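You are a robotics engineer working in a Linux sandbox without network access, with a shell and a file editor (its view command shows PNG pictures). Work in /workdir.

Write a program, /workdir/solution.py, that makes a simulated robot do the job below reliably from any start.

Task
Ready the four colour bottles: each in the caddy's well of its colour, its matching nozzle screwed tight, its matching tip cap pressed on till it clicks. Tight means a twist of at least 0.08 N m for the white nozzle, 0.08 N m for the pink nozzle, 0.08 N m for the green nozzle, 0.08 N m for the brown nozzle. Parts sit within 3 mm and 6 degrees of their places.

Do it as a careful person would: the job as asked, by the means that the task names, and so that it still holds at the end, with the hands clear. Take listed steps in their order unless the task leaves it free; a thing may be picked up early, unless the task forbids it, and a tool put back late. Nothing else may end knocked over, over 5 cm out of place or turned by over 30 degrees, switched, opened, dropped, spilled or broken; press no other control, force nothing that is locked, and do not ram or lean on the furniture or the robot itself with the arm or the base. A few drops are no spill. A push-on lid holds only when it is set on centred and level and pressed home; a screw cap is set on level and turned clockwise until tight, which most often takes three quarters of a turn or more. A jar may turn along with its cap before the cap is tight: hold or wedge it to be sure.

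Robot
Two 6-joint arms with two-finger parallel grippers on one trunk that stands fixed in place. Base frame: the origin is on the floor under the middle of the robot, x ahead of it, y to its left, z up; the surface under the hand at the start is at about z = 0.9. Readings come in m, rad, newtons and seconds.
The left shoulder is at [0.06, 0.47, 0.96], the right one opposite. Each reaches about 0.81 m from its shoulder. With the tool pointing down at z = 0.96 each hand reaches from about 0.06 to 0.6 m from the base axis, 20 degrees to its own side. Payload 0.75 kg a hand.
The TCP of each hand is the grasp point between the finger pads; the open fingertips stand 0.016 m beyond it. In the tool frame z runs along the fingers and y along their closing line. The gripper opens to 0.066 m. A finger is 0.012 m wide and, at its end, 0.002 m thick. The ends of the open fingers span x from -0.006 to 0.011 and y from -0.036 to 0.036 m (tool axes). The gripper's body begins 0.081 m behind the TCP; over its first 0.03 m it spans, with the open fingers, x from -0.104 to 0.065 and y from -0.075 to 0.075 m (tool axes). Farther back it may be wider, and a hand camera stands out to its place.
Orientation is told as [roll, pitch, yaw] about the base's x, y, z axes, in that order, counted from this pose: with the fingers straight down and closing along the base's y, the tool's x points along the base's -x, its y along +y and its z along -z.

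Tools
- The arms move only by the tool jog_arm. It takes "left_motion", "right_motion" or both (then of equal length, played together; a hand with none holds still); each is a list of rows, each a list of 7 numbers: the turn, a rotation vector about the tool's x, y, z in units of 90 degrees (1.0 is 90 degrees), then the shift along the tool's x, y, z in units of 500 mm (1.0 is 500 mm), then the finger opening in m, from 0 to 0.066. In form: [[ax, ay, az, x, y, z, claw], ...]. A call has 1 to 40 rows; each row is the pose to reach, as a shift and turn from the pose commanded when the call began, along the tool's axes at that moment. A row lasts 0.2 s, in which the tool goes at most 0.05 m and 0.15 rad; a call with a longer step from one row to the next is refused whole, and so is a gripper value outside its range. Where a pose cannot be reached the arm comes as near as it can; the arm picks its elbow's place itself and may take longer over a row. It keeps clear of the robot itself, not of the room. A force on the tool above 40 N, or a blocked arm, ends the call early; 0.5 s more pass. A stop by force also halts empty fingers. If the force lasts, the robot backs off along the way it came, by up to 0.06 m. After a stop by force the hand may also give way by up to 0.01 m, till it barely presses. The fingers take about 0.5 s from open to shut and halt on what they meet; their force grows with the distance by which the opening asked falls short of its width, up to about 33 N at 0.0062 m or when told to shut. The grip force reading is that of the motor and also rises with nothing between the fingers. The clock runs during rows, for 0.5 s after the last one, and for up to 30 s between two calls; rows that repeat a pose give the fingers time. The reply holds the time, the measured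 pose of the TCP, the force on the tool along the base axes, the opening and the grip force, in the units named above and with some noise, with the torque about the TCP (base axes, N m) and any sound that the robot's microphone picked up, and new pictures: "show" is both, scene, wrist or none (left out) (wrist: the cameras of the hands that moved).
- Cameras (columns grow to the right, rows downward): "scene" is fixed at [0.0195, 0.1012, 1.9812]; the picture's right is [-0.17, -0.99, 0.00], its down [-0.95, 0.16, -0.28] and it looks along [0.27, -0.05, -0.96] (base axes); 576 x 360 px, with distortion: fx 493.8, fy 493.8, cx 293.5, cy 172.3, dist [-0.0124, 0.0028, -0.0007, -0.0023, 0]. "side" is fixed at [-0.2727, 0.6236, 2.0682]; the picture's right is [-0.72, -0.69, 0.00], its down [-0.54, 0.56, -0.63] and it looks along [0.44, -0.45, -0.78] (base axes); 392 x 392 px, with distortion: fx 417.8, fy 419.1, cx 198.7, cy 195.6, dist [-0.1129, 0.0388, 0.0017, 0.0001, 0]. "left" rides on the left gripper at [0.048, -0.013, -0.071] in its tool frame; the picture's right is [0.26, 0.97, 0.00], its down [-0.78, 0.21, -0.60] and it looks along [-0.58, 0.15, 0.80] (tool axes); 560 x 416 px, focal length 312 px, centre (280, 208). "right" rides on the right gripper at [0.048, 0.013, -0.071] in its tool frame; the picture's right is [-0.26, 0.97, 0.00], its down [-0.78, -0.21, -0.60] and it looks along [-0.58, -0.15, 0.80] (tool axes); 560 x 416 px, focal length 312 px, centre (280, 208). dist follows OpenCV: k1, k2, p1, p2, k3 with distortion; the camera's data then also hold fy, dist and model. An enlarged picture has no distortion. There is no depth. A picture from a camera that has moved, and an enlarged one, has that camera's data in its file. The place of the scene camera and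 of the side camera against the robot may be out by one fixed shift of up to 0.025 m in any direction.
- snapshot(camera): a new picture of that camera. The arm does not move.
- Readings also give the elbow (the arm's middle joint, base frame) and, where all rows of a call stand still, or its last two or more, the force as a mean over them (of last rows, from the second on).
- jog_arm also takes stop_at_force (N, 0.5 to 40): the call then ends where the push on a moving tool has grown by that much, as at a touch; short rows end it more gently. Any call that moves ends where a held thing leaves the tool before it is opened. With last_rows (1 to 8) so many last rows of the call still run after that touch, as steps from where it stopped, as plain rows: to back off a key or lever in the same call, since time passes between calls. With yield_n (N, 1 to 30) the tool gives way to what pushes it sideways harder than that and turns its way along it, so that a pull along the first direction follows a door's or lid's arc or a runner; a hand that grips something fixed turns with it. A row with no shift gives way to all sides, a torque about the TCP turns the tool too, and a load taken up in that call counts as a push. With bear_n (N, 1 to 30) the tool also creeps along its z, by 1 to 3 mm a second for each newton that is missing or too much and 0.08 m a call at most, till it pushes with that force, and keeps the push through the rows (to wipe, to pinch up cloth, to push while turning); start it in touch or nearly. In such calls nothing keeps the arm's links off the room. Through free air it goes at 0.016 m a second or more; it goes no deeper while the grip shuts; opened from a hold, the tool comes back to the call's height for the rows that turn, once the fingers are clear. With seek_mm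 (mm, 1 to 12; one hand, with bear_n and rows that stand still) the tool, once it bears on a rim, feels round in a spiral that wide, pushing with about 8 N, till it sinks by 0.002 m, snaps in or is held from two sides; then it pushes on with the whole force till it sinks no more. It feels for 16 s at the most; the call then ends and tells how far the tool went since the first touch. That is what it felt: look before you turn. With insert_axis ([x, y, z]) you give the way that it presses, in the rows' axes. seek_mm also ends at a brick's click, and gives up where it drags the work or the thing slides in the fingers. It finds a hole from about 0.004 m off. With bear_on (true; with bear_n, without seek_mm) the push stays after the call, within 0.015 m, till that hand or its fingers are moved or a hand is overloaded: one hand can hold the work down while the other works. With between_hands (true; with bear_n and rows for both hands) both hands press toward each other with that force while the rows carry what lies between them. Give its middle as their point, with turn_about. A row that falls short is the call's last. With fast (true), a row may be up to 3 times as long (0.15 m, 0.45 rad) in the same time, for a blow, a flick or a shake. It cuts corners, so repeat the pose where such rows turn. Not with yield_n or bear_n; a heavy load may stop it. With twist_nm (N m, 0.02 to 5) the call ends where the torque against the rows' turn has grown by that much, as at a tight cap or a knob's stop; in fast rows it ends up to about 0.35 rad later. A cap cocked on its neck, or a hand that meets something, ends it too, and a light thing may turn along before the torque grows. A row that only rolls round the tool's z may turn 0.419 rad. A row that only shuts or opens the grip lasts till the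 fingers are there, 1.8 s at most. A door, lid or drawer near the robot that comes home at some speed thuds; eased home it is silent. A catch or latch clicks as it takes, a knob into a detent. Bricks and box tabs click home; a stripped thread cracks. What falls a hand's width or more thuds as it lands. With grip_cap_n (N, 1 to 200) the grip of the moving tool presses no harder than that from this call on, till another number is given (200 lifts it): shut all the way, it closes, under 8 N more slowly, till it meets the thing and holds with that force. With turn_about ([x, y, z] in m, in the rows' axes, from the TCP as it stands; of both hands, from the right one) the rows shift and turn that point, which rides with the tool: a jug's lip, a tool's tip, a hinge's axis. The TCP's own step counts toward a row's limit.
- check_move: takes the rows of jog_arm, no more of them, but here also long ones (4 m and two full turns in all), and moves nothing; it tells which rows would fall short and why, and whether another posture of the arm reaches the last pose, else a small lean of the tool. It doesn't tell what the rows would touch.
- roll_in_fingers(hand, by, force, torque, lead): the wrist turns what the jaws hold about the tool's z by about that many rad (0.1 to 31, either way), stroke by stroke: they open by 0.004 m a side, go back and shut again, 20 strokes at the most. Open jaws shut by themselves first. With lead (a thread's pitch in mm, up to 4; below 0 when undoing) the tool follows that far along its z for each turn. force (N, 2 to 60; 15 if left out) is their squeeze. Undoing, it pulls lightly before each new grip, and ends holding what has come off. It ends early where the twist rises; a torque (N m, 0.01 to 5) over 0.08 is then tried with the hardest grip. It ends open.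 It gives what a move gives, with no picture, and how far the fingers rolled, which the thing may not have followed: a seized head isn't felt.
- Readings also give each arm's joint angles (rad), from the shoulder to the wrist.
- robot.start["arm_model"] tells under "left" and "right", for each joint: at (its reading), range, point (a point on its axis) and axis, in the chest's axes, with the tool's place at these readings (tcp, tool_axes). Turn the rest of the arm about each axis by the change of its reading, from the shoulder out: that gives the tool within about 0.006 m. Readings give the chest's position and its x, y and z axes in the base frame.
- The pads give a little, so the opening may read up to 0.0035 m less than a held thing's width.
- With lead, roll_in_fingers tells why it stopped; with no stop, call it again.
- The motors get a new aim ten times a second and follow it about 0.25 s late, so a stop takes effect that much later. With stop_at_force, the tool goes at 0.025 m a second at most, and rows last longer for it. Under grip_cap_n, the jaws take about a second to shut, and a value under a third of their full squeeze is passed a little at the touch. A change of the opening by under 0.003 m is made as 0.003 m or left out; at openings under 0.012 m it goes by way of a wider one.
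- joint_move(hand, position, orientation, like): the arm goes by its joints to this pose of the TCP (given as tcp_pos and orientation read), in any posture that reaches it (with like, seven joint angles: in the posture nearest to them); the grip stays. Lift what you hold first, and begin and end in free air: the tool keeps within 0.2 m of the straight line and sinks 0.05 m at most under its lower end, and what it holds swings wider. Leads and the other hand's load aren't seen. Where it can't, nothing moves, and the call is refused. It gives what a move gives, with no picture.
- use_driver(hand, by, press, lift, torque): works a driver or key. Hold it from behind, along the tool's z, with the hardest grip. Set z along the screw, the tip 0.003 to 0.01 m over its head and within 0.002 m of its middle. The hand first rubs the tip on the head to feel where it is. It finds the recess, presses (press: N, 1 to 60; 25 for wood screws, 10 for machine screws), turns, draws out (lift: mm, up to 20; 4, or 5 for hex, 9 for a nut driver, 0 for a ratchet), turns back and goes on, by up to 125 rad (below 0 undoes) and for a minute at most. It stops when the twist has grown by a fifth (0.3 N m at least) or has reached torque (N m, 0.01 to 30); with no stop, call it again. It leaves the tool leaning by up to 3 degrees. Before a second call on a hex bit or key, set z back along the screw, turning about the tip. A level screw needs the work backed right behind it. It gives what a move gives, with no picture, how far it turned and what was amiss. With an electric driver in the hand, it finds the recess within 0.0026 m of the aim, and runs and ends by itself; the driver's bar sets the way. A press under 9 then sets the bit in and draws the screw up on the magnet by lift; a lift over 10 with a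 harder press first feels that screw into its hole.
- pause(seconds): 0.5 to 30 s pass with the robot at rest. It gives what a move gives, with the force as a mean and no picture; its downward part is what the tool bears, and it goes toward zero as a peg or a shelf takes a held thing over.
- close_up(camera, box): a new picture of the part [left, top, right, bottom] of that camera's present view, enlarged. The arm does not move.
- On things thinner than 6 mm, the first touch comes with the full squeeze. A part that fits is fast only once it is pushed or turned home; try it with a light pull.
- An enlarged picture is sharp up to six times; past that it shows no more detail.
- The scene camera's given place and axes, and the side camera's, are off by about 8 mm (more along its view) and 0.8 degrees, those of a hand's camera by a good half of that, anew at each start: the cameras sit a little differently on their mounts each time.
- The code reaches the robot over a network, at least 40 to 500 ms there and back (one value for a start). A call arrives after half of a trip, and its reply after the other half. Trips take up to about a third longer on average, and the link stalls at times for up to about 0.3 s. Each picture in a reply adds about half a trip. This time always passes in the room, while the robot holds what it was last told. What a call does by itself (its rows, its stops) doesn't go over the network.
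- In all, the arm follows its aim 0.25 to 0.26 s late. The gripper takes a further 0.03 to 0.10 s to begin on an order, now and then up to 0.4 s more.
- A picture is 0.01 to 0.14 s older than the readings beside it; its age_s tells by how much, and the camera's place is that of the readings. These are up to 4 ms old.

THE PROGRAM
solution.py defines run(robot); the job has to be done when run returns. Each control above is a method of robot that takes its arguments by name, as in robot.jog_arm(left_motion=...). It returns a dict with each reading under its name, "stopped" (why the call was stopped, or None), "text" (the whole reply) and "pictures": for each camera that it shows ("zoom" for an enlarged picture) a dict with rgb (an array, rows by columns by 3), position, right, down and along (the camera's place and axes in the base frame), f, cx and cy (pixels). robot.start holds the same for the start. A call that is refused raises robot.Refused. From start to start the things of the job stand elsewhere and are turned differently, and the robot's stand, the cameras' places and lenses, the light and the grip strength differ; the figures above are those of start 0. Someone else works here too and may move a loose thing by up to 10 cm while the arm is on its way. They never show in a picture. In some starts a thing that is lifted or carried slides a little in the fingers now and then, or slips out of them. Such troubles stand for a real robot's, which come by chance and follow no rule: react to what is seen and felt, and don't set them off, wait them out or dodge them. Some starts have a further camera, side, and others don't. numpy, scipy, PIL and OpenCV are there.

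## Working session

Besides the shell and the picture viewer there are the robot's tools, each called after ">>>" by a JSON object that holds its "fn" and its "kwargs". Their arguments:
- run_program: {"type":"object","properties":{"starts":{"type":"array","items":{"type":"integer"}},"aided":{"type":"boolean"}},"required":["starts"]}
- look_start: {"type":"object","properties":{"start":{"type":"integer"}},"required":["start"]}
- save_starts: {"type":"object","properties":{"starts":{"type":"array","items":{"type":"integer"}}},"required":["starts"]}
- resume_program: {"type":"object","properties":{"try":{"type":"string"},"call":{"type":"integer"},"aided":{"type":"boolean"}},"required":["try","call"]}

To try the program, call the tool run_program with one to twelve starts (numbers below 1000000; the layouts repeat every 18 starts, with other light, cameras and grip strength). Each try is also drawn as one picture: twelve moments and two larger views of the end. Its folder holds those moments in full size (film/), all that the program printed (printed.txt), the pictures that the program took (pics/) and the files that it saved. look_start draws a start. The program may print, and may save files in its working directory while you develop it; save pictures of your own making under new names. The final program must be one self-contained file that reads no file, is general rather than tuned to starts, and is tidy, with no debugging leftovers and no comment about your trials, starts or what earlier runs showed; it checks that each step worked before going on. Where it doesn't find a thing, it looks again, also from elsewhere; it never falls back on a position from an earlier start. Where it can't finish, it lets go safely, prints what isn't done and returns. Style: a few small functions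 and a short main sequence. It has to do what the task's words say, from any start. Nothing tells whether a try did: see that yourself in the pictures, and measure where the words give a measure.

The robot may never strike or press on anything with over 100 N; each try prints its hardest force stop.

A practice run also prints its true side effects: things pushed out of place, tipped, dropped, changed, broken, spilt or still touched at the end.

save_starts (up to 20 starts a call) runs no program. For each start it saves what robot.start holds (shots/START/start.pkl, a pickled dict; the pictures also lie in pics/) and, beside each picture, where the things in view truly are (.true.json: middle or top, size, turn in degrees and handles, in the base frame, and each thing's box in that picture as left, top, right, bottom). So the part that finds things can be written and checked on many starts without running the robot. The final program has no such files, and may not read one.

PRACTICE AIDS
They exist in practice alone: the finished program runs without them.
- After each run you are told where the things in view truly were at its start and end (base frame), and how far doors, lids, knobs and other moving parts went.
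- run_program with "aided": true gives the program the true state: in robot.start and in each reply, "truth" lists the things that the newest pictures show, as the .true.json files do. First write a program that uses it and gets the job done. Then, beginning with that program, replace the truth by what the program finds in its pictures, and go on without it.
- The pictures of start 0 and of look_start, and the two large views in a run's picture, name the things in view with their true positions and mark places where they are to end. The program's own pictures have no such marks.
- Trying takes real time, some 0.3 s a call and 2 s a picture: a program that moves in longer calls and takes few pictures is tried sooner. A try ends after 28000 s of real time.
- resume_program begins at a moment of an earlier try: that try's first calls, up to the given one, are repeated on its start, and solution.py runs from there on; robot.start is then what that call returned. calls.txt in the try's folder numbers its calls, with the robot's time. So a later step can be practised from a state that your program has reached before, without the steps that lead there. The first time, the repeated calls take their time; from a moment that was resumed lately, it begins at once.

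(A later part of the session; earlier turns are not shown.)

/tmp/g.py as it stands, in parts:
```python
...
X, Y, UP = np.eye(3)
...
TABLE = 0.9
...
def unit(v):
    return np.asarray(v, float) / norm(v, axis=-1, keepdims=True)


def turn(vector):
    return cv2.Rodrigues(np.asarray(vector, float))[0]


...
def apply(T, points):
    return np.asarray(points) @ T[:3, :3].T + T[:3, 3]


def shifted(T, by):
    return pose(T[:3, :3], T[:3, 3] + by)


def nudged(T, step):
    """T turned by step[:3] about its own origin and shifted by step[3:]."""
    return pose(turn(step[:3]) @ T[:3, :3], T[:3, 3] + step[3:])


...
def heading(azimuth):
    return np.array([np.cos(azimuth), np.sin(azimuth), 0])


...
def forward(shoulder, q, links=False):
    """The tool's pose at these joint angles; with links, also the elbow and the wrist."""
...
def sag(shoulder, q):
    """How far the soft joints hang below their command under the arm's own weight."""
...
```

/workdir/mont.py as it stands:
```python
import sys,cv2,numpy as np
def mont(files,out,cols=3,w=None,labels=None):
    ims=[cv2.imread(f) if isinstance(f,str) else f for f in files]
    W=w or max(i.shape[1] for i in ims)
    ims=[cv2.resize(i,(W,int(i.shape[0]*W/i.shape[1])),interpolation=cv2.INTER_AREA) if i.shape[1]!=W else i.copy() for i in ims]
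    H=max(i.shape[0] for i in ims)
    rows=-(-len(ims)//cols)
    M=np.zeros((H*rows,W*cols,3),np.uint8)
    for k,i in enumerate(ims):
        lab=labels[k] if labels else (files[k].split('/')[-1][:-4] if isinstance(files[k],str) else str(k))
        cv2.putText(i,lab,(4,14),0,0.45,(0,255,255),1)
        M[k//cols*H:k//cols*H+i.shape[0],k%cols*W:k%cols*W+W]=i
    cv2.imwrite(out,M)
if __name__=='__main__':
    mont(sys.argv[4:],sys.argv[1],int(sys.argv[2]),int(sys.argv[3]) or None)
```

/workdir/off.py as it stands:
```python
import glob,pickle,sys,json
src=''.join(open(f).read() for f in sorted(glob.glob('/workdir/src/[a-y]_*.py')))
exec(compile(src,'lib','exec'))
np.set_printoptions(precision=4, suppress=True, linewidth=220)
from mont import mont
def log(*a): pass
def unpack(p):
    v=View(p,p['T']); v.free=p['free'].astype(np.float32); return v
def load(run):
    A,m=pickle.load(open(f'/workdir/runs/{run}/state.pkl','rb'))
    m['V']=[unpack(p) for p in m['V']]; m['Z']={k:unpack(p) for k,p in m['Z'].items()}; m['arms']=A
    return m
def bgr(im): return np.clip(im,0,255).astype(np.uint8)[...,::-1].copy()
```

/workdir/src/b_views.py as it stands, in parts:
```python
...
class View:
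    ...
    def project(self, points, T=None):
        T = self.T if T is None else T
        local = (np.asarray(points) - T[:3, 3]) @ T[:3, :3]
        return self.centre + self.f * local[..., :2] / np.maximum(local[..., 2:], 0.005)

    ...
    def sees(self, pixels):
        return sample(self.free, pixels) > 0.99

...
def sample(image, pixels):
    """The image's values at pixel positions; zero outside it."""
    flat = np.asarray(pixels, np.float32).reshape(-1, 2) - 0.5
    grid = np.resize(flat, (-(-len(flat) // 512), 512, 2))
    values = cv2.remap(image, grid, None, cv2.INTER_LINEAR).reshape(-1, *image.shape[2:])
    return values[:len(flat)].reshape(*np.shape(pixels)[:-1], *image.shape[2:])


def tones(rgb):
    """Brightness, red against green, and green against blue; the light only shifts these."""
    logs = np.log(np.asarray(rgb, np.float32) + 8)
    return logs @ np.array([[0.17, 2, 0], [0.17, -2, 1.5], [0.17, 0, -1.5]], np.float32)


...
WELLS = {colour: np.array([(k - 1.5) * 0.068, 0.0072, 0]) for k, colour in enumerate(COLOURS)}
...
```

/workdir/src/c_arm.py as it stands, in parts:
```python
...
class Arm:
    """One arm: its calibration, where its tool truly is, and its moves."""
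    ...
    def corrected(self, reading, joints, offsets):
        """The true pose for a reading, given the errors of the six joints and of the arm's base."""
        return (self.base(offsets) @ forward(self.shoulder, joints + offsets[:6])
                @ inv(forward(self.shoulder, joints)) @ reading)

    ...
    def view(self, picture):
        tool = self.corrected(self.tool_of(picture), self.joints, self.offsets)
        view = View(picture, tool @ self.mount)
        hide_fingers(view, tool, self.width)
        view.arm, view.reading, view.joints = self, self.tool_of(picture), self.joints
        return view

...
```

```bash
cd /workdir; for s in 8 12 13 7 3 11 14 10; do grep -h "mount\|search\|no way" runs/027_start$s/log.txt | cut -c1-12 | tr '\n' ';'; grep calib runs/027_start$s/log.txt | tail -1 | sed 's/.*\[/[/'; done
cat > dev/an10.py <<'E'
import sys; sys.path.insert(0,'/workdir')
from off import *
class Rb: pass
def mk(s):
    rb=Rb(); rb.start=pickle.load(open(f'/workdir/shots/{s}/start.pkl','rb')); return [Arm(rb,'right'),Arm(rb,'left')]
def models(name):
    def f(sh,q,x):
        if name=='none': return np.zeros(6)
        if name=='sag': return sag(sh,q)*np.r_[0,x[:4]*30,0]
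        if name=='gain': return q*x[:6]
        if name=='sin': return np.sin(q)*x[:6]+np.cos(q)*x[6:12]
        if name=='sin5': return np.r_[0,0,0,0,0,np.sin(q[5])*x[0]+np.cos(q[5])*x[1]]
        if name=='gain5': return np.r_[0,0,0,0,0,q[5]*x[0]]
    return f
for s in (12,13,7,3,11,14,10):
    A,m=pickle.load(open(f'/workdir/runs/027_start{s}/state.pkl','rb')); arms=mk(s)
    tr=pickle.load(open(f'/workdir/runs/027_start{s}/traces.pkl','rb'))
    for a,d in zip(arms,A):
        a.__dict__.update(d); T=[t for t in tr if t[0]==a.side]; out=[]
        for name in ('none','sag','gain','sin5','gain5','mount'):
            f=models(name if name!='mount' else 'none')
            def res(x,prior=True):
                r=[]
                for _,P,F,N,rd,q in T:
                    o=a.offsets+x[:11]; o=o+np.r_[f(a.shoulder,q,x[17:]),np.zeros(5)]
                    C=a.corrected(rd,q,o)@nudged(a.mount,x[11:17]); L=apply(inv(C),apply(m['caddy'],P[::3]))
                    r.append(((312.4*L[:,:2]/L[:,2:]+[280,208]-F[::3])*N[::3]).sum(1))
                r=np.concatenate(r)
                return np.r_[r,x[:11]*30,x[11:17]*(np.repeat([2000,8000],3) if name!='mount' else 10),x[17:]*30] if prior else r
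            x=least_squares(res,np.zeros(29),x_scale=.01,max_nfev=5).x
            out.append('%s %.2f'%(name,res(x,False).std())+(str((x[17:23]*1e3).round(0)) if name in('sag','gain') else ''))
        print(s,a.side[0],*out)
E
python3 dev/an10.py
```

```text
mount 0.9583;mount 0.9791;search 0.971;[0.28 0.38 0.31 0.32 0.23 0.36 0.29 0.33 0.27 0.25 0.28 0.38 0.25 0.32]
mount 1.0 [-;mount 1.0 [-;search 0.974;[0.39 0.85 0.26 0.39 0.68 0.49 0.92 0.5  0.68 0.31 0.46 0.51 0.39 0.72]
mount 0.8888;mount 0.9930;search 0.963;[0.25 0.36 0.29 0.44 0.56 0.29 0.41 0.29 0.32 0.25 0.27 0.28 0.48 0.3 ]
mount 0.9652;mount 1.0 [ ;search 0.945;[0.37 0.33 0.3  0.42 0.55 0.52 0.39 0.38 0.28 0.46 0.27 0.3  0.38]
mount 0.9375;mount 0.9444;search 0.975;[0.22 0.24 0.25 0.37 0.25 0.22 0.32 0.26 0.27 0.28 0.3  0.23 0.29 0.27]
mount 0.8819;mount 0.9930;search 0.946;[0.3  0.38 0.31 0.31 0.29 0.33 0.27 0.35 0.25 0.28 0.37 0.23 0.23 0.25]
mount 0.9444;mount 0.9583;search 0.959;[0.26 0.25 0.24 0.29 0.25 0.29 0.28 0.31 0.26 0.28 0.35 0.27 0.28 0.24]
mount 0.9791;mount 0.9930;search 0.974;[0.28 0.28 0.25 0.43 0.32 0.32 0.3  0.59 0.92 0.93 1.27 0.53 0.52 0.66]
12 r none 0.63 sag 0.59[ 2. -9. 22. 66.  0.  0.] gain 0.36[  6. -10.  -4.  -2.   0.  -1.] sin5 0.62 gain5 0.63 mount 0.57
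12 l none 0.51 sag 0.50[ -3. -11.  10.  31.   0.   0.] gain 0.36[ 3. -6. -2. -1.  1. -2.] sin5 0.47 gain5 0.48 mount 0.45
13 r none 0.35 sag 0.29[ -4. -19.  -2.  72.   0.   0.] gain 0.24[ 1. -4. -1. -1. -0.  1.] sin5 0.35 gain5 0.35 mount 0.32
13 l none 0.31 sag 0.30[ -7.  14. -11.  17.   0.   0.] gain 0.30[ 2. -2.  0.  3. -1. -1.] sin5 0.31 gain5 0.31 mount 0.30
7 r none 0.40 sag 0.39[ -2.   9. -27.  20.   0.   0.] gain 0.37[ -3.  -3. -11.   1. -12.  -1.] sin5 0.39 gain5 0.40 mount 0.36
7 l none 0.30 sag 0.29[ -3. -23.   1.  -1.   0.   0.] gain 0.28[ 1.  1. -2. -3. -0. -0.] sin5 0.30 gain5 0.30 mount 0.29
3 r none 0.26 sag 0.25[-3. 27. -3. -8.  0.  0.] gain 0.25[-1. -6. -0.  3.  0. -0.] sin5 0.26 gain5 0.26 mount 0.25
3 l none 0.24 sag 0.22[ 3. 19. 10.  6.  0.  0.] gain 0.22[ 1.  4.  4. -0. -0. -0.] sin5 0.24 gain5 0.24 mount 0.22
11 r none 0.30 sag 0.27[  7.  25.  17. -18.   0.   0.] gain 0.26[ 3.  7.  4.  0.  1. -0.] sin5 0.30 gain5 0.30 mount 0.26
11 l none 0.26 sag 0.24[ -6.  30. -10. -22.   0.   0.] gain 0.23[-3. -9. -1.  4. -0. -0.] sin5 0.26 gain5 0.26 mount 0.25
14 r none 0.26 sag 0.25[-3. -0.  2.  8.  0.  0.] gain 0.25[ 3. -2.  1.  2.  0. -0.] sin5 0.26 gain5 0.26 mount 0.26
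14 l none 0.25 sag 0.25[ -7. -21.  -3.  11.   0.   0.] gain 0.24[ 1. -4. -1. -0.  1. -0.] sin5 0.25 gain5 0.25 mount 0.25
10 r none 0.29 sag 0.29[-6.  2. -3. 14.  0.  0.] gain 0.28[-1. -5. -1. -0. -2. -0.] sin5 0.29 gain5 0.29 mount 0.28
10 l none 0.68 sag 0.37[-1.  9. 79.  7.  0.  0.] gain 0.37[20.  6.  7. -0.  4.  2.] sin5 0.65 gain5 0.68 mount 0.31
```

```bash
cd /workdir && cat > dev/an10.py <<'E'
import sys; sys.path.insert(0,'/workdir')
from off import *
class Rb: pass
def mk(s):
    rb=Rb(); rb.start=pickle.load(open(f'/workdir/shots/{s}/start.pkl','rb')); return [Arm(rb,'right'),Arm(rb,'left')]
for s in (12,13,7,10):
    A,m=pickle.load(open(f'/workdir/runs/027_start{s}/state.pkl','rb')); arms=mk(s)
    tr=pickle.load(open(f'/workdir/runs/027_start{s}/traces.pkl','rb'))
    for a,d in zip(arms,A):
        a.__dict__.update(d); T=[t for t in tr if t[0]==a.side]; out=[]
        for name in ('none','f','links','g0','g1','g2','caddy','mountp','mountr','hand'):
            def res(x,prior=True):
                r=[]; e=x[17:]
                for _,P,F,N,rd,q in T:
                    o=a.offsets+x[:11]
                    if name[0]=='g': j=int(name[1]); o[j]+=e[0]*(q[j]-T[0][5][j])
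                    C=a.corrected(rd,q,o)
                    if name=='links':
                        _,el,wr=forward(a.shoulder,q,True); C=shifted(C,unit(el-a.shoulder)*e[0]+unit(wr-el)*e[1]+C[:3,2]*e[2])
                    C=C@nudged(a.mount,x[11:17]+(np.r_[0,0,0,e[:3]] if name=='mountp' else np.r_[e[:3],0,0,0] if name=='mountr' else e if name=='hand' else 0))
                    L=apply(inv(C),apply(nudged(m['caddy'],e) if name=='caddy' else m['caddy'],P[::3]))
                    r.append(((312.4*(1+e[0]*(name=='f'))*L[:,:2]/L[:,2:]+[280,208]-F[::3])*N[::3]).sum(1))
                r=np.concatenate(r)
                return np.r_[r,x[:11]*[120, 240, 240, 40, 40, 40, 500, 500, 1000, 1000, 1000],x[11:17]*np.repeat([2000,8000],3),x[17:]*30] if prior else r
            x=least_squares(res,np.zeros(23),x_scale=.01,max_nfev=5).x
            e=(x[17:]*1e3).round(1); out.append('%s %.2f'%(name,res(x,False).std())+str([float(v) for v in e if v]))
        print(s,a.side[0],*out)
E
python3 dev/an10.py
```

```text
12 r none 0.63[] f 0.63[1.3] links 0.61[2.2, -1.6, 0.6] g0 0.63[0.9] g1 0.63[] g2 0.63[-0.3] caddy 0.63[-0.3, 0.4, 0.1, 0.1, -0.8] mountp 0.62[-0.1, 0.4, 0.4] mountr 0.60[4.6, 0.6, -23.5] hand 0.58[6.7, -1.5, 31.1, -0.2, 3.4, 0.9]
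12 l none 0.52[] f 0.51[-1.6] links 0.51[1.3, -1.0, 0.3] g0 0.51[0.9] g1 0.51[-1.4] g2 0.52[] caddy 0.51[-1.9, 2.2, 1.2, -0.1, -0.2, 0.1] mountp 0.50[0.1, -0.5, 0.1] mountr 0.48[-4.7, 2.1, 30.0] hand 0.46[-6.6, 2.0, -19.9, -0.9, -2.8, 1.1]
13 r none 0.36[] f 0.36[1.1] links 0.34[0.9, -1.8, 0.4] g0 0.36[-0.7] g1 0.36[2.5] g2 0.35[-2.7] caddy 0.36[4.1, -1.7, 0.5, 0.2, 0.4, 1.3] mountp 0.35[0.1, 0.1, 0.7] mountr 0.36[0.9, 0.6, -4.1] hand 0.34[1.6, -0.9, 7.8, 0.2, 0.9, 0.7]
13 l none 0.31[] f 0.31[-1.4] links 0.31[0.7, -0.4, 0.2] g0 0.31[0.9] g1 0.31[-1.5] g2 0.31[1.5] caddy 0.31[-1.4, 3.2, 1.0, -0.2, 0.1] mountp 0.31[0.1, -0.1, -0.2] mountr 0.31[-0.3, 0.9, 4.3] hand 0.31[-0.1, 2.7, 4.5, -0.5, 0.1, -0.3]
7 r none 0.41[] f 0.41[0.9] links 0.40[-0.8, -1.6, -0.1] g0 0.41[0.3] g1 0.41[1.6] g2 0.41[-1.3] caddy 0.40[1.1, -5.3, -2.8, 0.2, 0.3, 0.4] mountp 0.40[-0.3, 0.3, 0.8] mountr 0.40[1.0, 0.8, -13.1] hand 0.38[0.2, 4.9, -1.7, -1.6, 0.2, 0.8]
7 l none 0.33[] f 0.33[-1.3] links 0.33[0.2, -0.6, -0.5] g0 0.33[2.1] g1 0.33[-2.5] g2 0.33[-0.4] caddy 0.31[-7.5, -9.3, 2.0, -0.3, 1.6] mountp 0.33[0.1, -0.2, -0.6] mountr 0.33[-1.0, 0.9, 9.6] hand 0.32[-1.0, 3.3, -2.1, -0.7, -0.5, -0.6]
10 r none 0.30[] f 0.30[-1.1] links 0.30[0.2, -0.1, -0.3] g0 0.30[0.8] g1 0.30[-2.2] g2 0.29[1.1] caddy 0.29[2.9, 0.7, -2.4, -0.1, 0.6] mountp 0.29[0.2, 0.2, -0.6] mountr 0.30[1.2, 0.5, -9.6] hand 0.29[1.2, -0.3, -5.5, 0.3, 0.2, -0.5]
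10 l none 0.70[] f 0.52[-14.6] links 0.43[4.9, 2.8, -0.9] g0 0.45[12.0] g1 0.55[-18.2] g2 0.60[8.1] caddy 0.68[-5.9, 0.1, 5.6, -0.6, -0.2, 1.6] mountp 0.38[2.0, -0.6, -5.7] mountr 0.67[-5.1, 3.0, 26.5] hand 0.33[-3.3, -5.7, 0.2, 3.3, -1.3, -5.6]
```

```bash
cd /workdir && cat > dev/an10.py <<'E'
import sys; sys.path.insert(0,'/workdir')
from off import *
class Rb: pass
def mk(s):
    rb=Rb(); rb.start=pickle.load(open(f'/workdir/shots/{s}/start.pkl','rb')); return [Arm(rb,'right'),Arm(rb,'left')]
def torques(sh,q):
    T,el,wr=forward(sh,q,True); hand=(T[:3,:3]@[-0.01,0,0.08])*.7; tq=9.81*np.cross(hand,-UP)
    roll=unit(wr-el); pitch=turn(roll*q[3])@np.cross(UP,heading(q[0]))
    return np.array([tq@roll,tq@pitch,tq@T[:3,2]])
for s in (12,13,7,10):
    A,m=pickle.load(open(f'/workdir/runs/027_start{s}/state.pkl','rb')); arms=mk(s)
    tr=pickle.load(open(f'/workdir/runs/027_start{s}/traces.pkl','rb'))
    for a,d in zip(arms,A):
        a.__dict__.update(d); T=[t for t in tr if t[0]==a.side]; out=[]
        if s in(10,12): print(np.array([torques(a.shoulder,t[5]) for t in T]).T.round(2).tolist())
        for name in ('none','lin','sign','flip'):
            def res(x,prior=True):
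                r=[]; e=x[17:]
                for _,P,F,N,rd,q in T:
                    o=a.offsets+x[:11]; t=torques(a.shoulder,q)
                    if name=='lin': o[3:6]+=e[:3]*t*[3,3,30]
                    if name=='sign': o[3:6]+=e[:3]*np.tanh(t/[.03,.03,.005])
                    if name=='flip' and q[4]<0: o[3:6]+=e[:3]
                    C=a.corrected(rd,q,o)@nudged(a.mount,x[11:17])
                    L=apply(inv(C),apply(m['caddy'],P[::3]))
                    r.append(((312.4*L[:,:2]/L[:,2:]+[280,208]-F[::3])*N[::3]).sum(1))
                r=np.concatenate(r)
                return np.r_[r,x[:11]*[120, 240, 240, 40, 40, 40, 500, 500, 1000, 1000, 1000],x[11:17]*np.repeat([2000,8000],3),x[17:]*30] if prior else r
            x=least_squares(res,np.zeros(23),x_scale=.01,max_nfev=5).x
            e=(x[17:]*1e3).round(1); out.append('%s %.2f'%(name,res(x,False).std())+str([float(v) for v in e if v]))
        print(s,a.side[0],*out)
E
python3 dev/an10.py
```

```text
[[0.04, -0.12, 0.24, -0.03, 0.23, -0.11, 0.08], [0.16, 0.22, 0.15, 0.23, -0.23, 0.19, 0.24], [0.0, -0.0, 0.03, 0.02, 0.03, -0.02, -0.03]]
12 r none 0.63[] lin 0.60[1.5, 5.6, -2.6] sign 0.51[2.0, 4.7, -1.6] flip 0.49[-5.4, 9.3, 2.2]
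[[-0.04, 0.17, -0.2, 0.08, -0.19, 0.16, -0.02], [0.16, 0.22, 0.15, 0.23, -0.24, 0.18, 0.24], [-0.0, -0.0, -0.03, -0.02, -0.02, 0.02, 0.03]]
12 l none 0.52[] lin 0.48[1.3, 3.1, -4.5] sign 0.43[1.5, 3.8, -2.7] flip 0.46[2.8, 3.1, -0.4]
13 r none 0.36[] lin 0.31[1.4, 8.5, 0.5] sign 0.31[0.8, 4.6, 0.9] flip 0.26[-3.6, 1.9, 2.6]
13 l none 0.31[] lin 0.30[0.1, 3.3, -1.3] sign 0.31[0.2, -0.5, -1.0] flip 0.31[]
7 r none 0.41[] lin 0.39[-1.1, 1.0, -4.1] sign 0.36[1.1, 1.7, -1.9] flip 0.41[]
7 l none 0.33[] lin 0.32[1.5, -1.1, -1.0] sign 0.30[1.0, 1.0, -0.4] flip 0.33[]
[[0.04, -0.21, 0.18, -0.11, 0.18, -0.21, -0.01], [0.15, 0.19, 0.12, 0.21, 0.24, 0.15, 0.23], [0.0, 0.01, 0.02, 0.02, 0.02, -0.02, -0.03]]
10 r none 0.30[] lin 0.29[0.8, 1.9, -1.3] sign 0.30[0.3, 0.1, -0.7] flip 0.30[]
[[-0.03, 0.13, -0.23, 0.04, -0.23, 0.12, -0.08], [0.16, 0.22, 0.14, 0.23, -0.21, 0.18, 0.24], [-0.0, 0.0, -0.03, -0.02, -0.03, 0.02, 0.03]]
10 l none 0.70[] lin 0.47[8.0, 1.9, 0.4] sign 0.55[1.7, -4.9, 1.1] flip 0.63[-1.3, 10.8, -0.8]
```

```bash
cd /workdir && sed -i '/traces.pkl/d' src/d_calib.py && cat > dev/an11.py <<'E'
import sys; sys.path.insert(0,'/workdir')
from off import *
import warnings; warnings.simplefilter('ignore')
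xs,ys=np.arange(.75,.15,-.002),np.arange(.6,-.8,-.002)
G=np.stack(np.meshgrid(xs,ys,indexing='ij')+(np.zeros((len(xs),len(ys))),),-1)
ims=[]
for s in (8,12,13,7,3,11,14,10):
    m=load(f'027_start{s}'); L=[]
    for v in m['V']:
        px=v.project(G+UP*.905); im=sample(v.image,px); im[~v.sees(px)]=np.nan; L.append(im)
    L=np.array(L); ims.append(bgr(np.nan_to_num(np.nanmedian(L,0))))
    if s==8: cnt=np.isfinite(L[...,0]).sum(0)
ims.append(cv2.applyColorMap((cnt*30).astype(np.uint8),cv2.COLORMAP_JET))
mont(ims,'v/m.png',3,640)
E
python3 dev/an11.py
```

```text
(no output)
```

View /workdir/v/m.png

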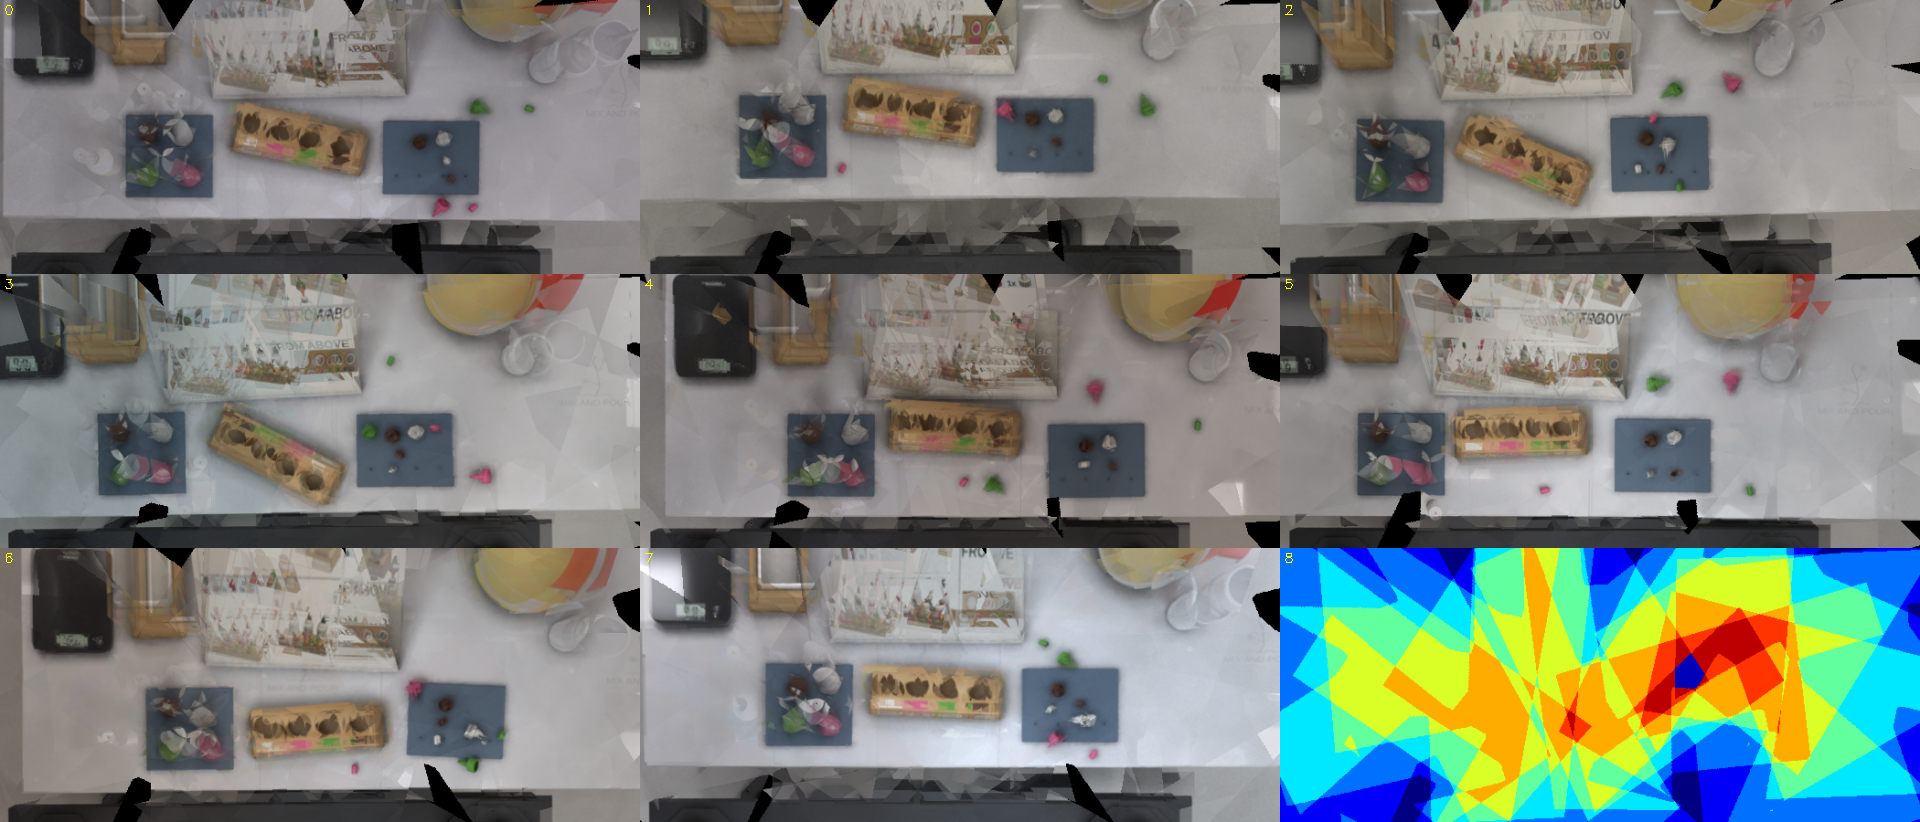

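```bash
cd /workdir && cat > dev/an12.py <<'E'
import sys,time; sys.path.insert(0,'/workdir')
from off import *
CELL=.0025; ORIGIN=np.array([.15,-.8]); SIZE=(260,560)
def flatten(view,image,height):
    K=np.array([[view.f,0,view.centre[0]-.5],[0,view.f,view.centre[1]-.5],[0,0,1]])
    H=K@inv(view.T)[:3]@np.array([[0,CELL,ORIGIN[0]],[CELL,0,ORIGIN[1]],[0,0,height],[0,0,1]])
    return cv2.warpPerspective(image,H,SIZE[::-1],flags=cv2.WARP_INVERSE_MAP|cv2.INTER_LINEAR)
def blur(im,s): return cv2.GaussianBlur(im,(0,0),s)
def relief(views):
    heights=np.arange(.9,1.21,.008); S=[]
    layers=[np.dstack([np.log(v.image.mean(2)+8),cv2.erode(v.free,np.ones((5,5)))]) for v in views]
    for h in heights:
        total=square=count=0
        for v,l in zip(views,layers):
            g,seen=cv2.split(flatten(v,l,h)); seen=(seen>.99).astype(np.float32)
            d=(blur(g*seen,.8)/(blur(seen,.8)+1e-6)-blur(g*seen,2)/(blur(seen,2)+1e-6))*seen
            d=d/np.sqrt(blur(d*d,2.5)+.006**2)
            total=total+d; square=square+d*d; count=count+seen
        pairs=count*(count-1)
        S.append(blur(total**2-square,3.5)/(blur(pairs,3.5)+PR))
    S=np.array(S); return heights[S.argmax(0)],S.max(0)
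PR=2
ims=[]
for s in (8,12,13,7,3,11,14,10):
    m=load(f'027_start{s}'); t=time.time(); H,S=relief(m['V']); print(time.time()-t)
    im=cv2.applyColorMap(((H-.9)/.3*255).astype(np.uint8),cv2.COLORMAP_JET); im[S<.33]=128
    ims.append(im[::-1,::-1].copy())
mont(ims,'v/m.png',3,640)
E
python3 dev/an12.py
```

```text
2.681265115737915
2.6953983306884766
2.4525704383850098
2.5048937797546387
2.4507079124450684
2.1597838401794434
2.3046746253967285
2.2434957027435303
```

View /workdir/v/m.png

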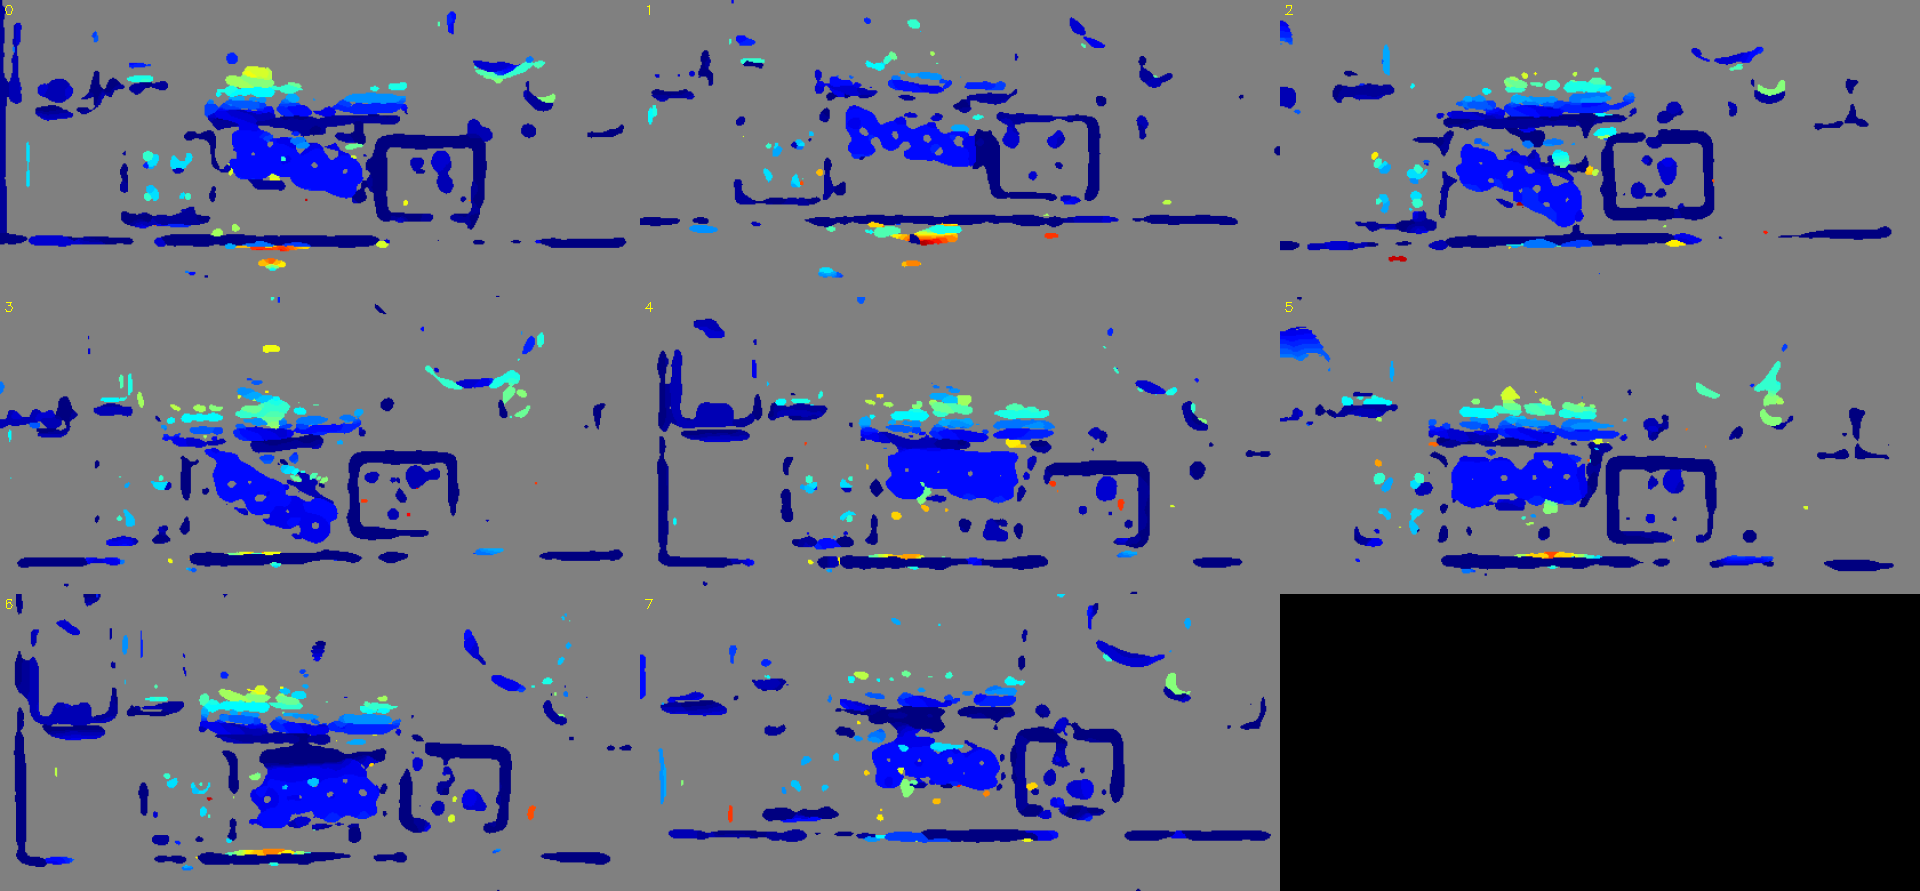

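```bash
cd /workdir && cat > dev/an12.py <<'E'
import sys,time; sys.path.insert(0,'/workdir')
from off import *
CELL=.002
GRID=np.stack(np.meshgrid(np.arange(.16,.8,CELL),np.arange(-.8,.6,CELL),[TABLE],indexing='ij'),-1)[:,:,0]
def blur(im,s): return cv2.GaussianBlur(im,(0,0),s)
def disc(r): return cv2.getStructuringElement(cv2.MORPH_ELLIPSE,(2*round(r/CELL)+1,)*2)
def balance(v):
    t=tones(v.image); s=t[v.free>0]; s=s[(s[:,0]>np.percentile(s[:,0],50))]
    return t-np.median(s,0)
def bare(views):
    good=seen=0
    for v in views:
        t=balance(v); g=blur(t[...,0],1.)
        rough=np.hypot(*np.gradient(g))
        px=v.project(GRID); T=sample(blur(t,1.5),px); ok=v.sees(px)
        plain=(sample(rough,px)<TH)&(norm(T[...,1:],axis=-1)<.08)&(T[...,0]>-.2)&ok
        good=good+cv2.erode(plain.astype(np.uint8),disc(.008)); seen=seen+cv2.erode(ok.astype(np.uint8),disc(.008))
    return good,seen
TH=.0045
ims=[]
for s in (8,12,13,7,3,11,14,10):
    m=load(f'027_start{s}'); t=time.time(); good,seen=bare(m['V']); print(time.time()-t)
    im=cv2.applyColorMap((good/np.maximum(seen,1)*255).astype(np.uint8),cv2.COLORMAP_JET); im[good==0]=0
    ims.append(im[::-1,::-1].copy())
mont(ims,'v/m.png',3,640)
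E
python3 dev/an12.py
```

```text
0.5843038558959961
0.56315016746521
0.47162461280822754
0.600898265838623
0.5761938095092773
0.5683038234710693
0.560112476348877
0.48279881477355957
```

View /workdir/v/m.png

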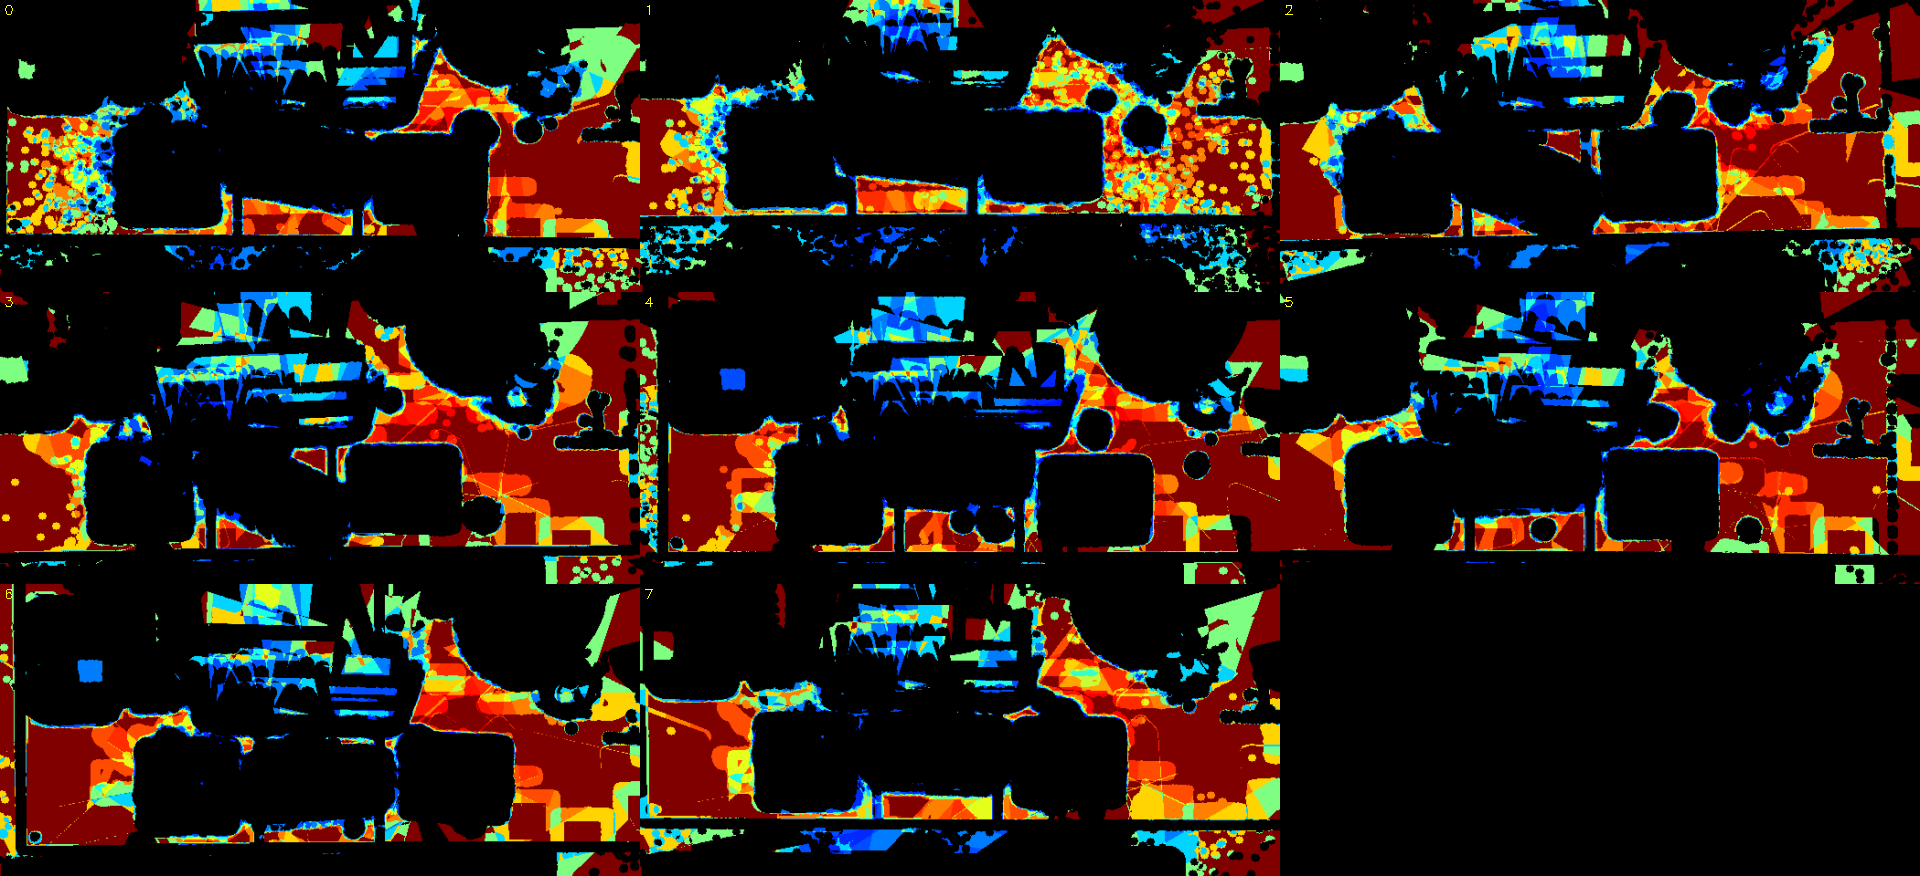

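```bash
cd /workdir && cat > dev/an12.py <<'E'
import sys,time,warnings; sys.path.insert(0,'/workdir'); warnings.simplefilter('ignore')
from off import *
CELL=.002
GRID=np.stack(np.meshgrid(np.arange(.16,.8,CELL),np.arange(-.8,.6,CELL),[TABLE],indexing='ij'),-1)[:,:,0]
def blur(im,s): return cv2.GaussianBlur(im,(0,0),s)
def disc(r): return cv2.getStructuringElement(cv2.MORPH_ELLIPSE,(2*round(r/CELL)+1,)*2)
def dis(views):
    L=[]
    for v in views:
        g=tones(v.image)[...,0]; w=cv2.erode(v.free,np.ones((9,9)))
        s=np.hypot(*np.gradient(blur(g,1.5)))
        px=v.project(GRID); d=sample(s,px); d[sample(w,px)<.99]=np.nan; L.append(d)
    L=np.array(L)
    lo=np.nanmin(L,0); 
    ex=np.clip(L-2*np.fmin.reduce([cv2.dilate(np.nan_to_num(l,nan=9),disc(.004)) for l in L]),0,None)
    E=np.array([np.where(np.isnan(l),np.nan,cv2.dilate(np.nan_to_num(l),disc(.012))) for l in L])
    return np.nan_to_num(np.nanmedian(E,0),nan=1)
ims=[]
for s in (8,12,13,7,3,11,14,10):
    m=load(f'027_start{s}'); t=time.time(); D=dis(m['V']); print(time.time()-t)
    im=cv2.applyColorMap(np.clip(D/.02*255,0,255).astype(np.uint8),cv2.COLORMAP_JET)
    ims.append(im[::-1,::-1].copy())
mont(ims,'v/m.png',3,640)
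E
python3 dev/an12.py
```

```text
0.39377403259277344
0.3321220874786377
0.2992086410522461
0.3024601936340332
0.30277085304260254
0.3279244899749756
0.28020310401916504
0.3252134323120117
```

View /workdir/v/m.png

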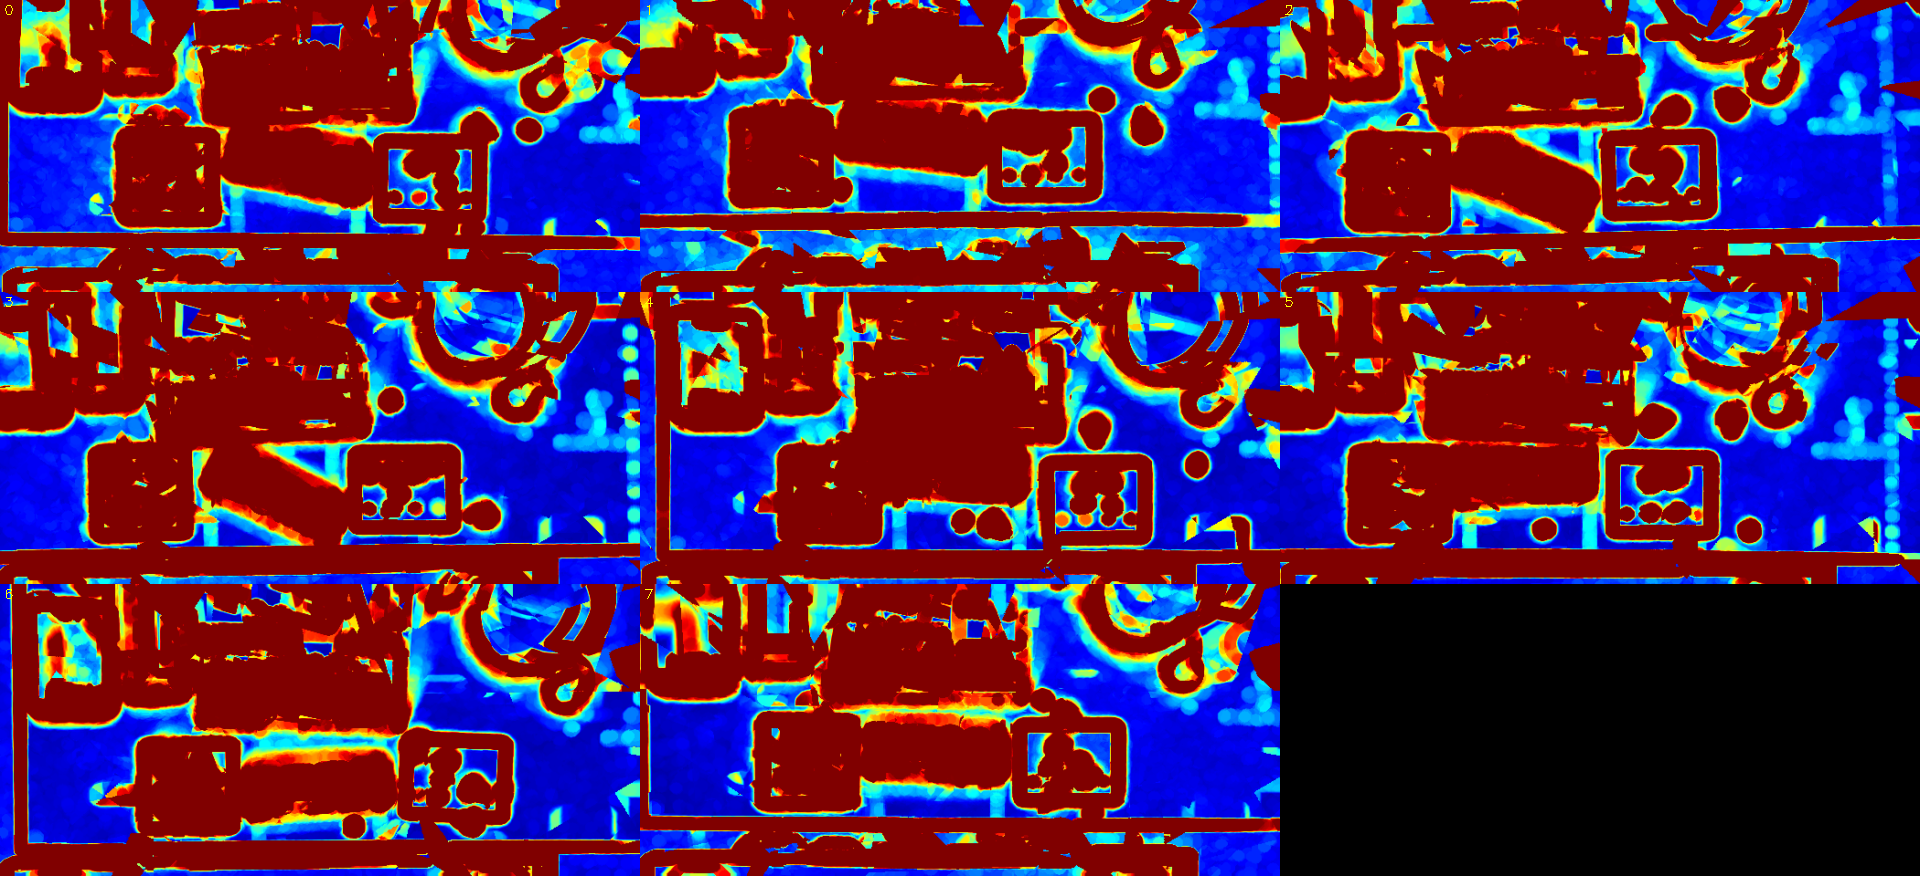

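```bash
cd /workdir && cat > dev/an13.py <<'E'
import sys,time,warnings; sys.path.insert(0,'/workdir'); warnings.simplefilter('ignore')
from off import *
R={}
ims=[]
for s in (8,12,13,7,3,11,14,10):
    m=load(f'027_start{s}')
    for n,v in m['Z'].items():
        c=np.array(m['TR'][n]['centre']); px=v.project(c).astype(int)
        k=n.split()[0]+' '+n.split()[-1]
        if 'bottle' in n: c=c+unit((v.T[:3,3]-c)*[1,1,0])*.0225-UP*.03; px=v.project(c).astype(int)
        R.setdefault(k,[]).append(np.median(tones(v.image[px[1]-12:px[1]+12,px[0]-12:px[0]+12]).reshape(-1,3),0))
        if s in(12,14): ims.append(bgr(v.rgb))
    for k,p in (('table',[.36,-.66,.9]),('board',np.array(m['TR']['nozzle board']['centre'])+[.0,.08,0]),('wood',m['caddy'][:3,3]),('well',apply(m['caddy'],WELLS['green'])),('tableL',[.36,.5,.9])):
        R.setdefault(k,[]).append(np.median([tones(sample(v.image,v.project([p])))[0] for v in m['V'] if v.sees(v.project([p]))[0]],0))
for k in sorted(R): print(k.ljust(14),np.median(R[k],0).round(2),np.min(R[k],0).round(2),np.max(R[k],0).round(2))
mont(ims,'v/m.png',6,320)
E
python3 dev/an13.py
```

```text
board          [ 2.34 -0.28 -0.19] [ 2.21 -0.36 -0.27] [ 2.44 -0.22 -0.15]
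brown bottle   [1.89 0.34 0.14] [1.84 0.22 0.03] [2.05 0.5  0.21]
brown cap      [2.25 0.47 0.17] [ 1.97 -0.24 -0.16] [2.33 0.63 0.24]
brown nozzle   [2.06 0.55 0.21] [1.97 0.38 0.09] [2.25 0.71 0.33]
green bottle   [ 2.2  -0.46  0.63] [ 2.14 -0.61  0.09] [2.49 0.04 0.71]
green cap      [ 2.25 -0.84  1.01] [ 2.21 -0.92  0.37] [ 2.33 -0.34  1.2 ]
green nozzle   [ 2.24 -0.89  1.09] [ 2.1  -1.03  0.05] [ 2.36 -0.02  1.38]
pink bottle    [ 2.27  0.86 -0.28] [ 2.21  0.07 -0.33] [2.48 0.99 0.09]
pink cap       [ 2.42  1.46 -0.45] [ 2.14 -0.21 -0.54] [ 2.55  1.6  -0.16]
pink nozzle    [ 2.48  1.44 -0.46] [ 2.3   0.16 -0.55] [ 2.63  1.64 -0.01]
table          [ 2.64  0.03 -0.  ] [ 2.57 -0.06 -0.07] [2.72 0.09 0.04]
tableL         [ 2.55  0.03 -0.  ] [ 2.53 -0.12 -0.05] [2.63 0.1  0.06]
well           [2.09 0.47 0.46] [2.   0.33 0.37] [2.23 0.52 0.51]
white bottle   [ 2.38  0.03 -0.  ] [ 2.29 -0.12 -0.06] [2.46 0.1  0.07]
white cap      [2.69 0.01 0.02] [ 2.3  -0.17 -0.1 ] [2.83 0.1  0.08]
white nozzle   [2.59 0.01 0.02] [ 2.49 -0.   -0.01] [2.84 0.09 0.08]
wood           [2.5  0.38 0.47] [2.41 0.29 0.39] [2.6  0.48 0.53]
```

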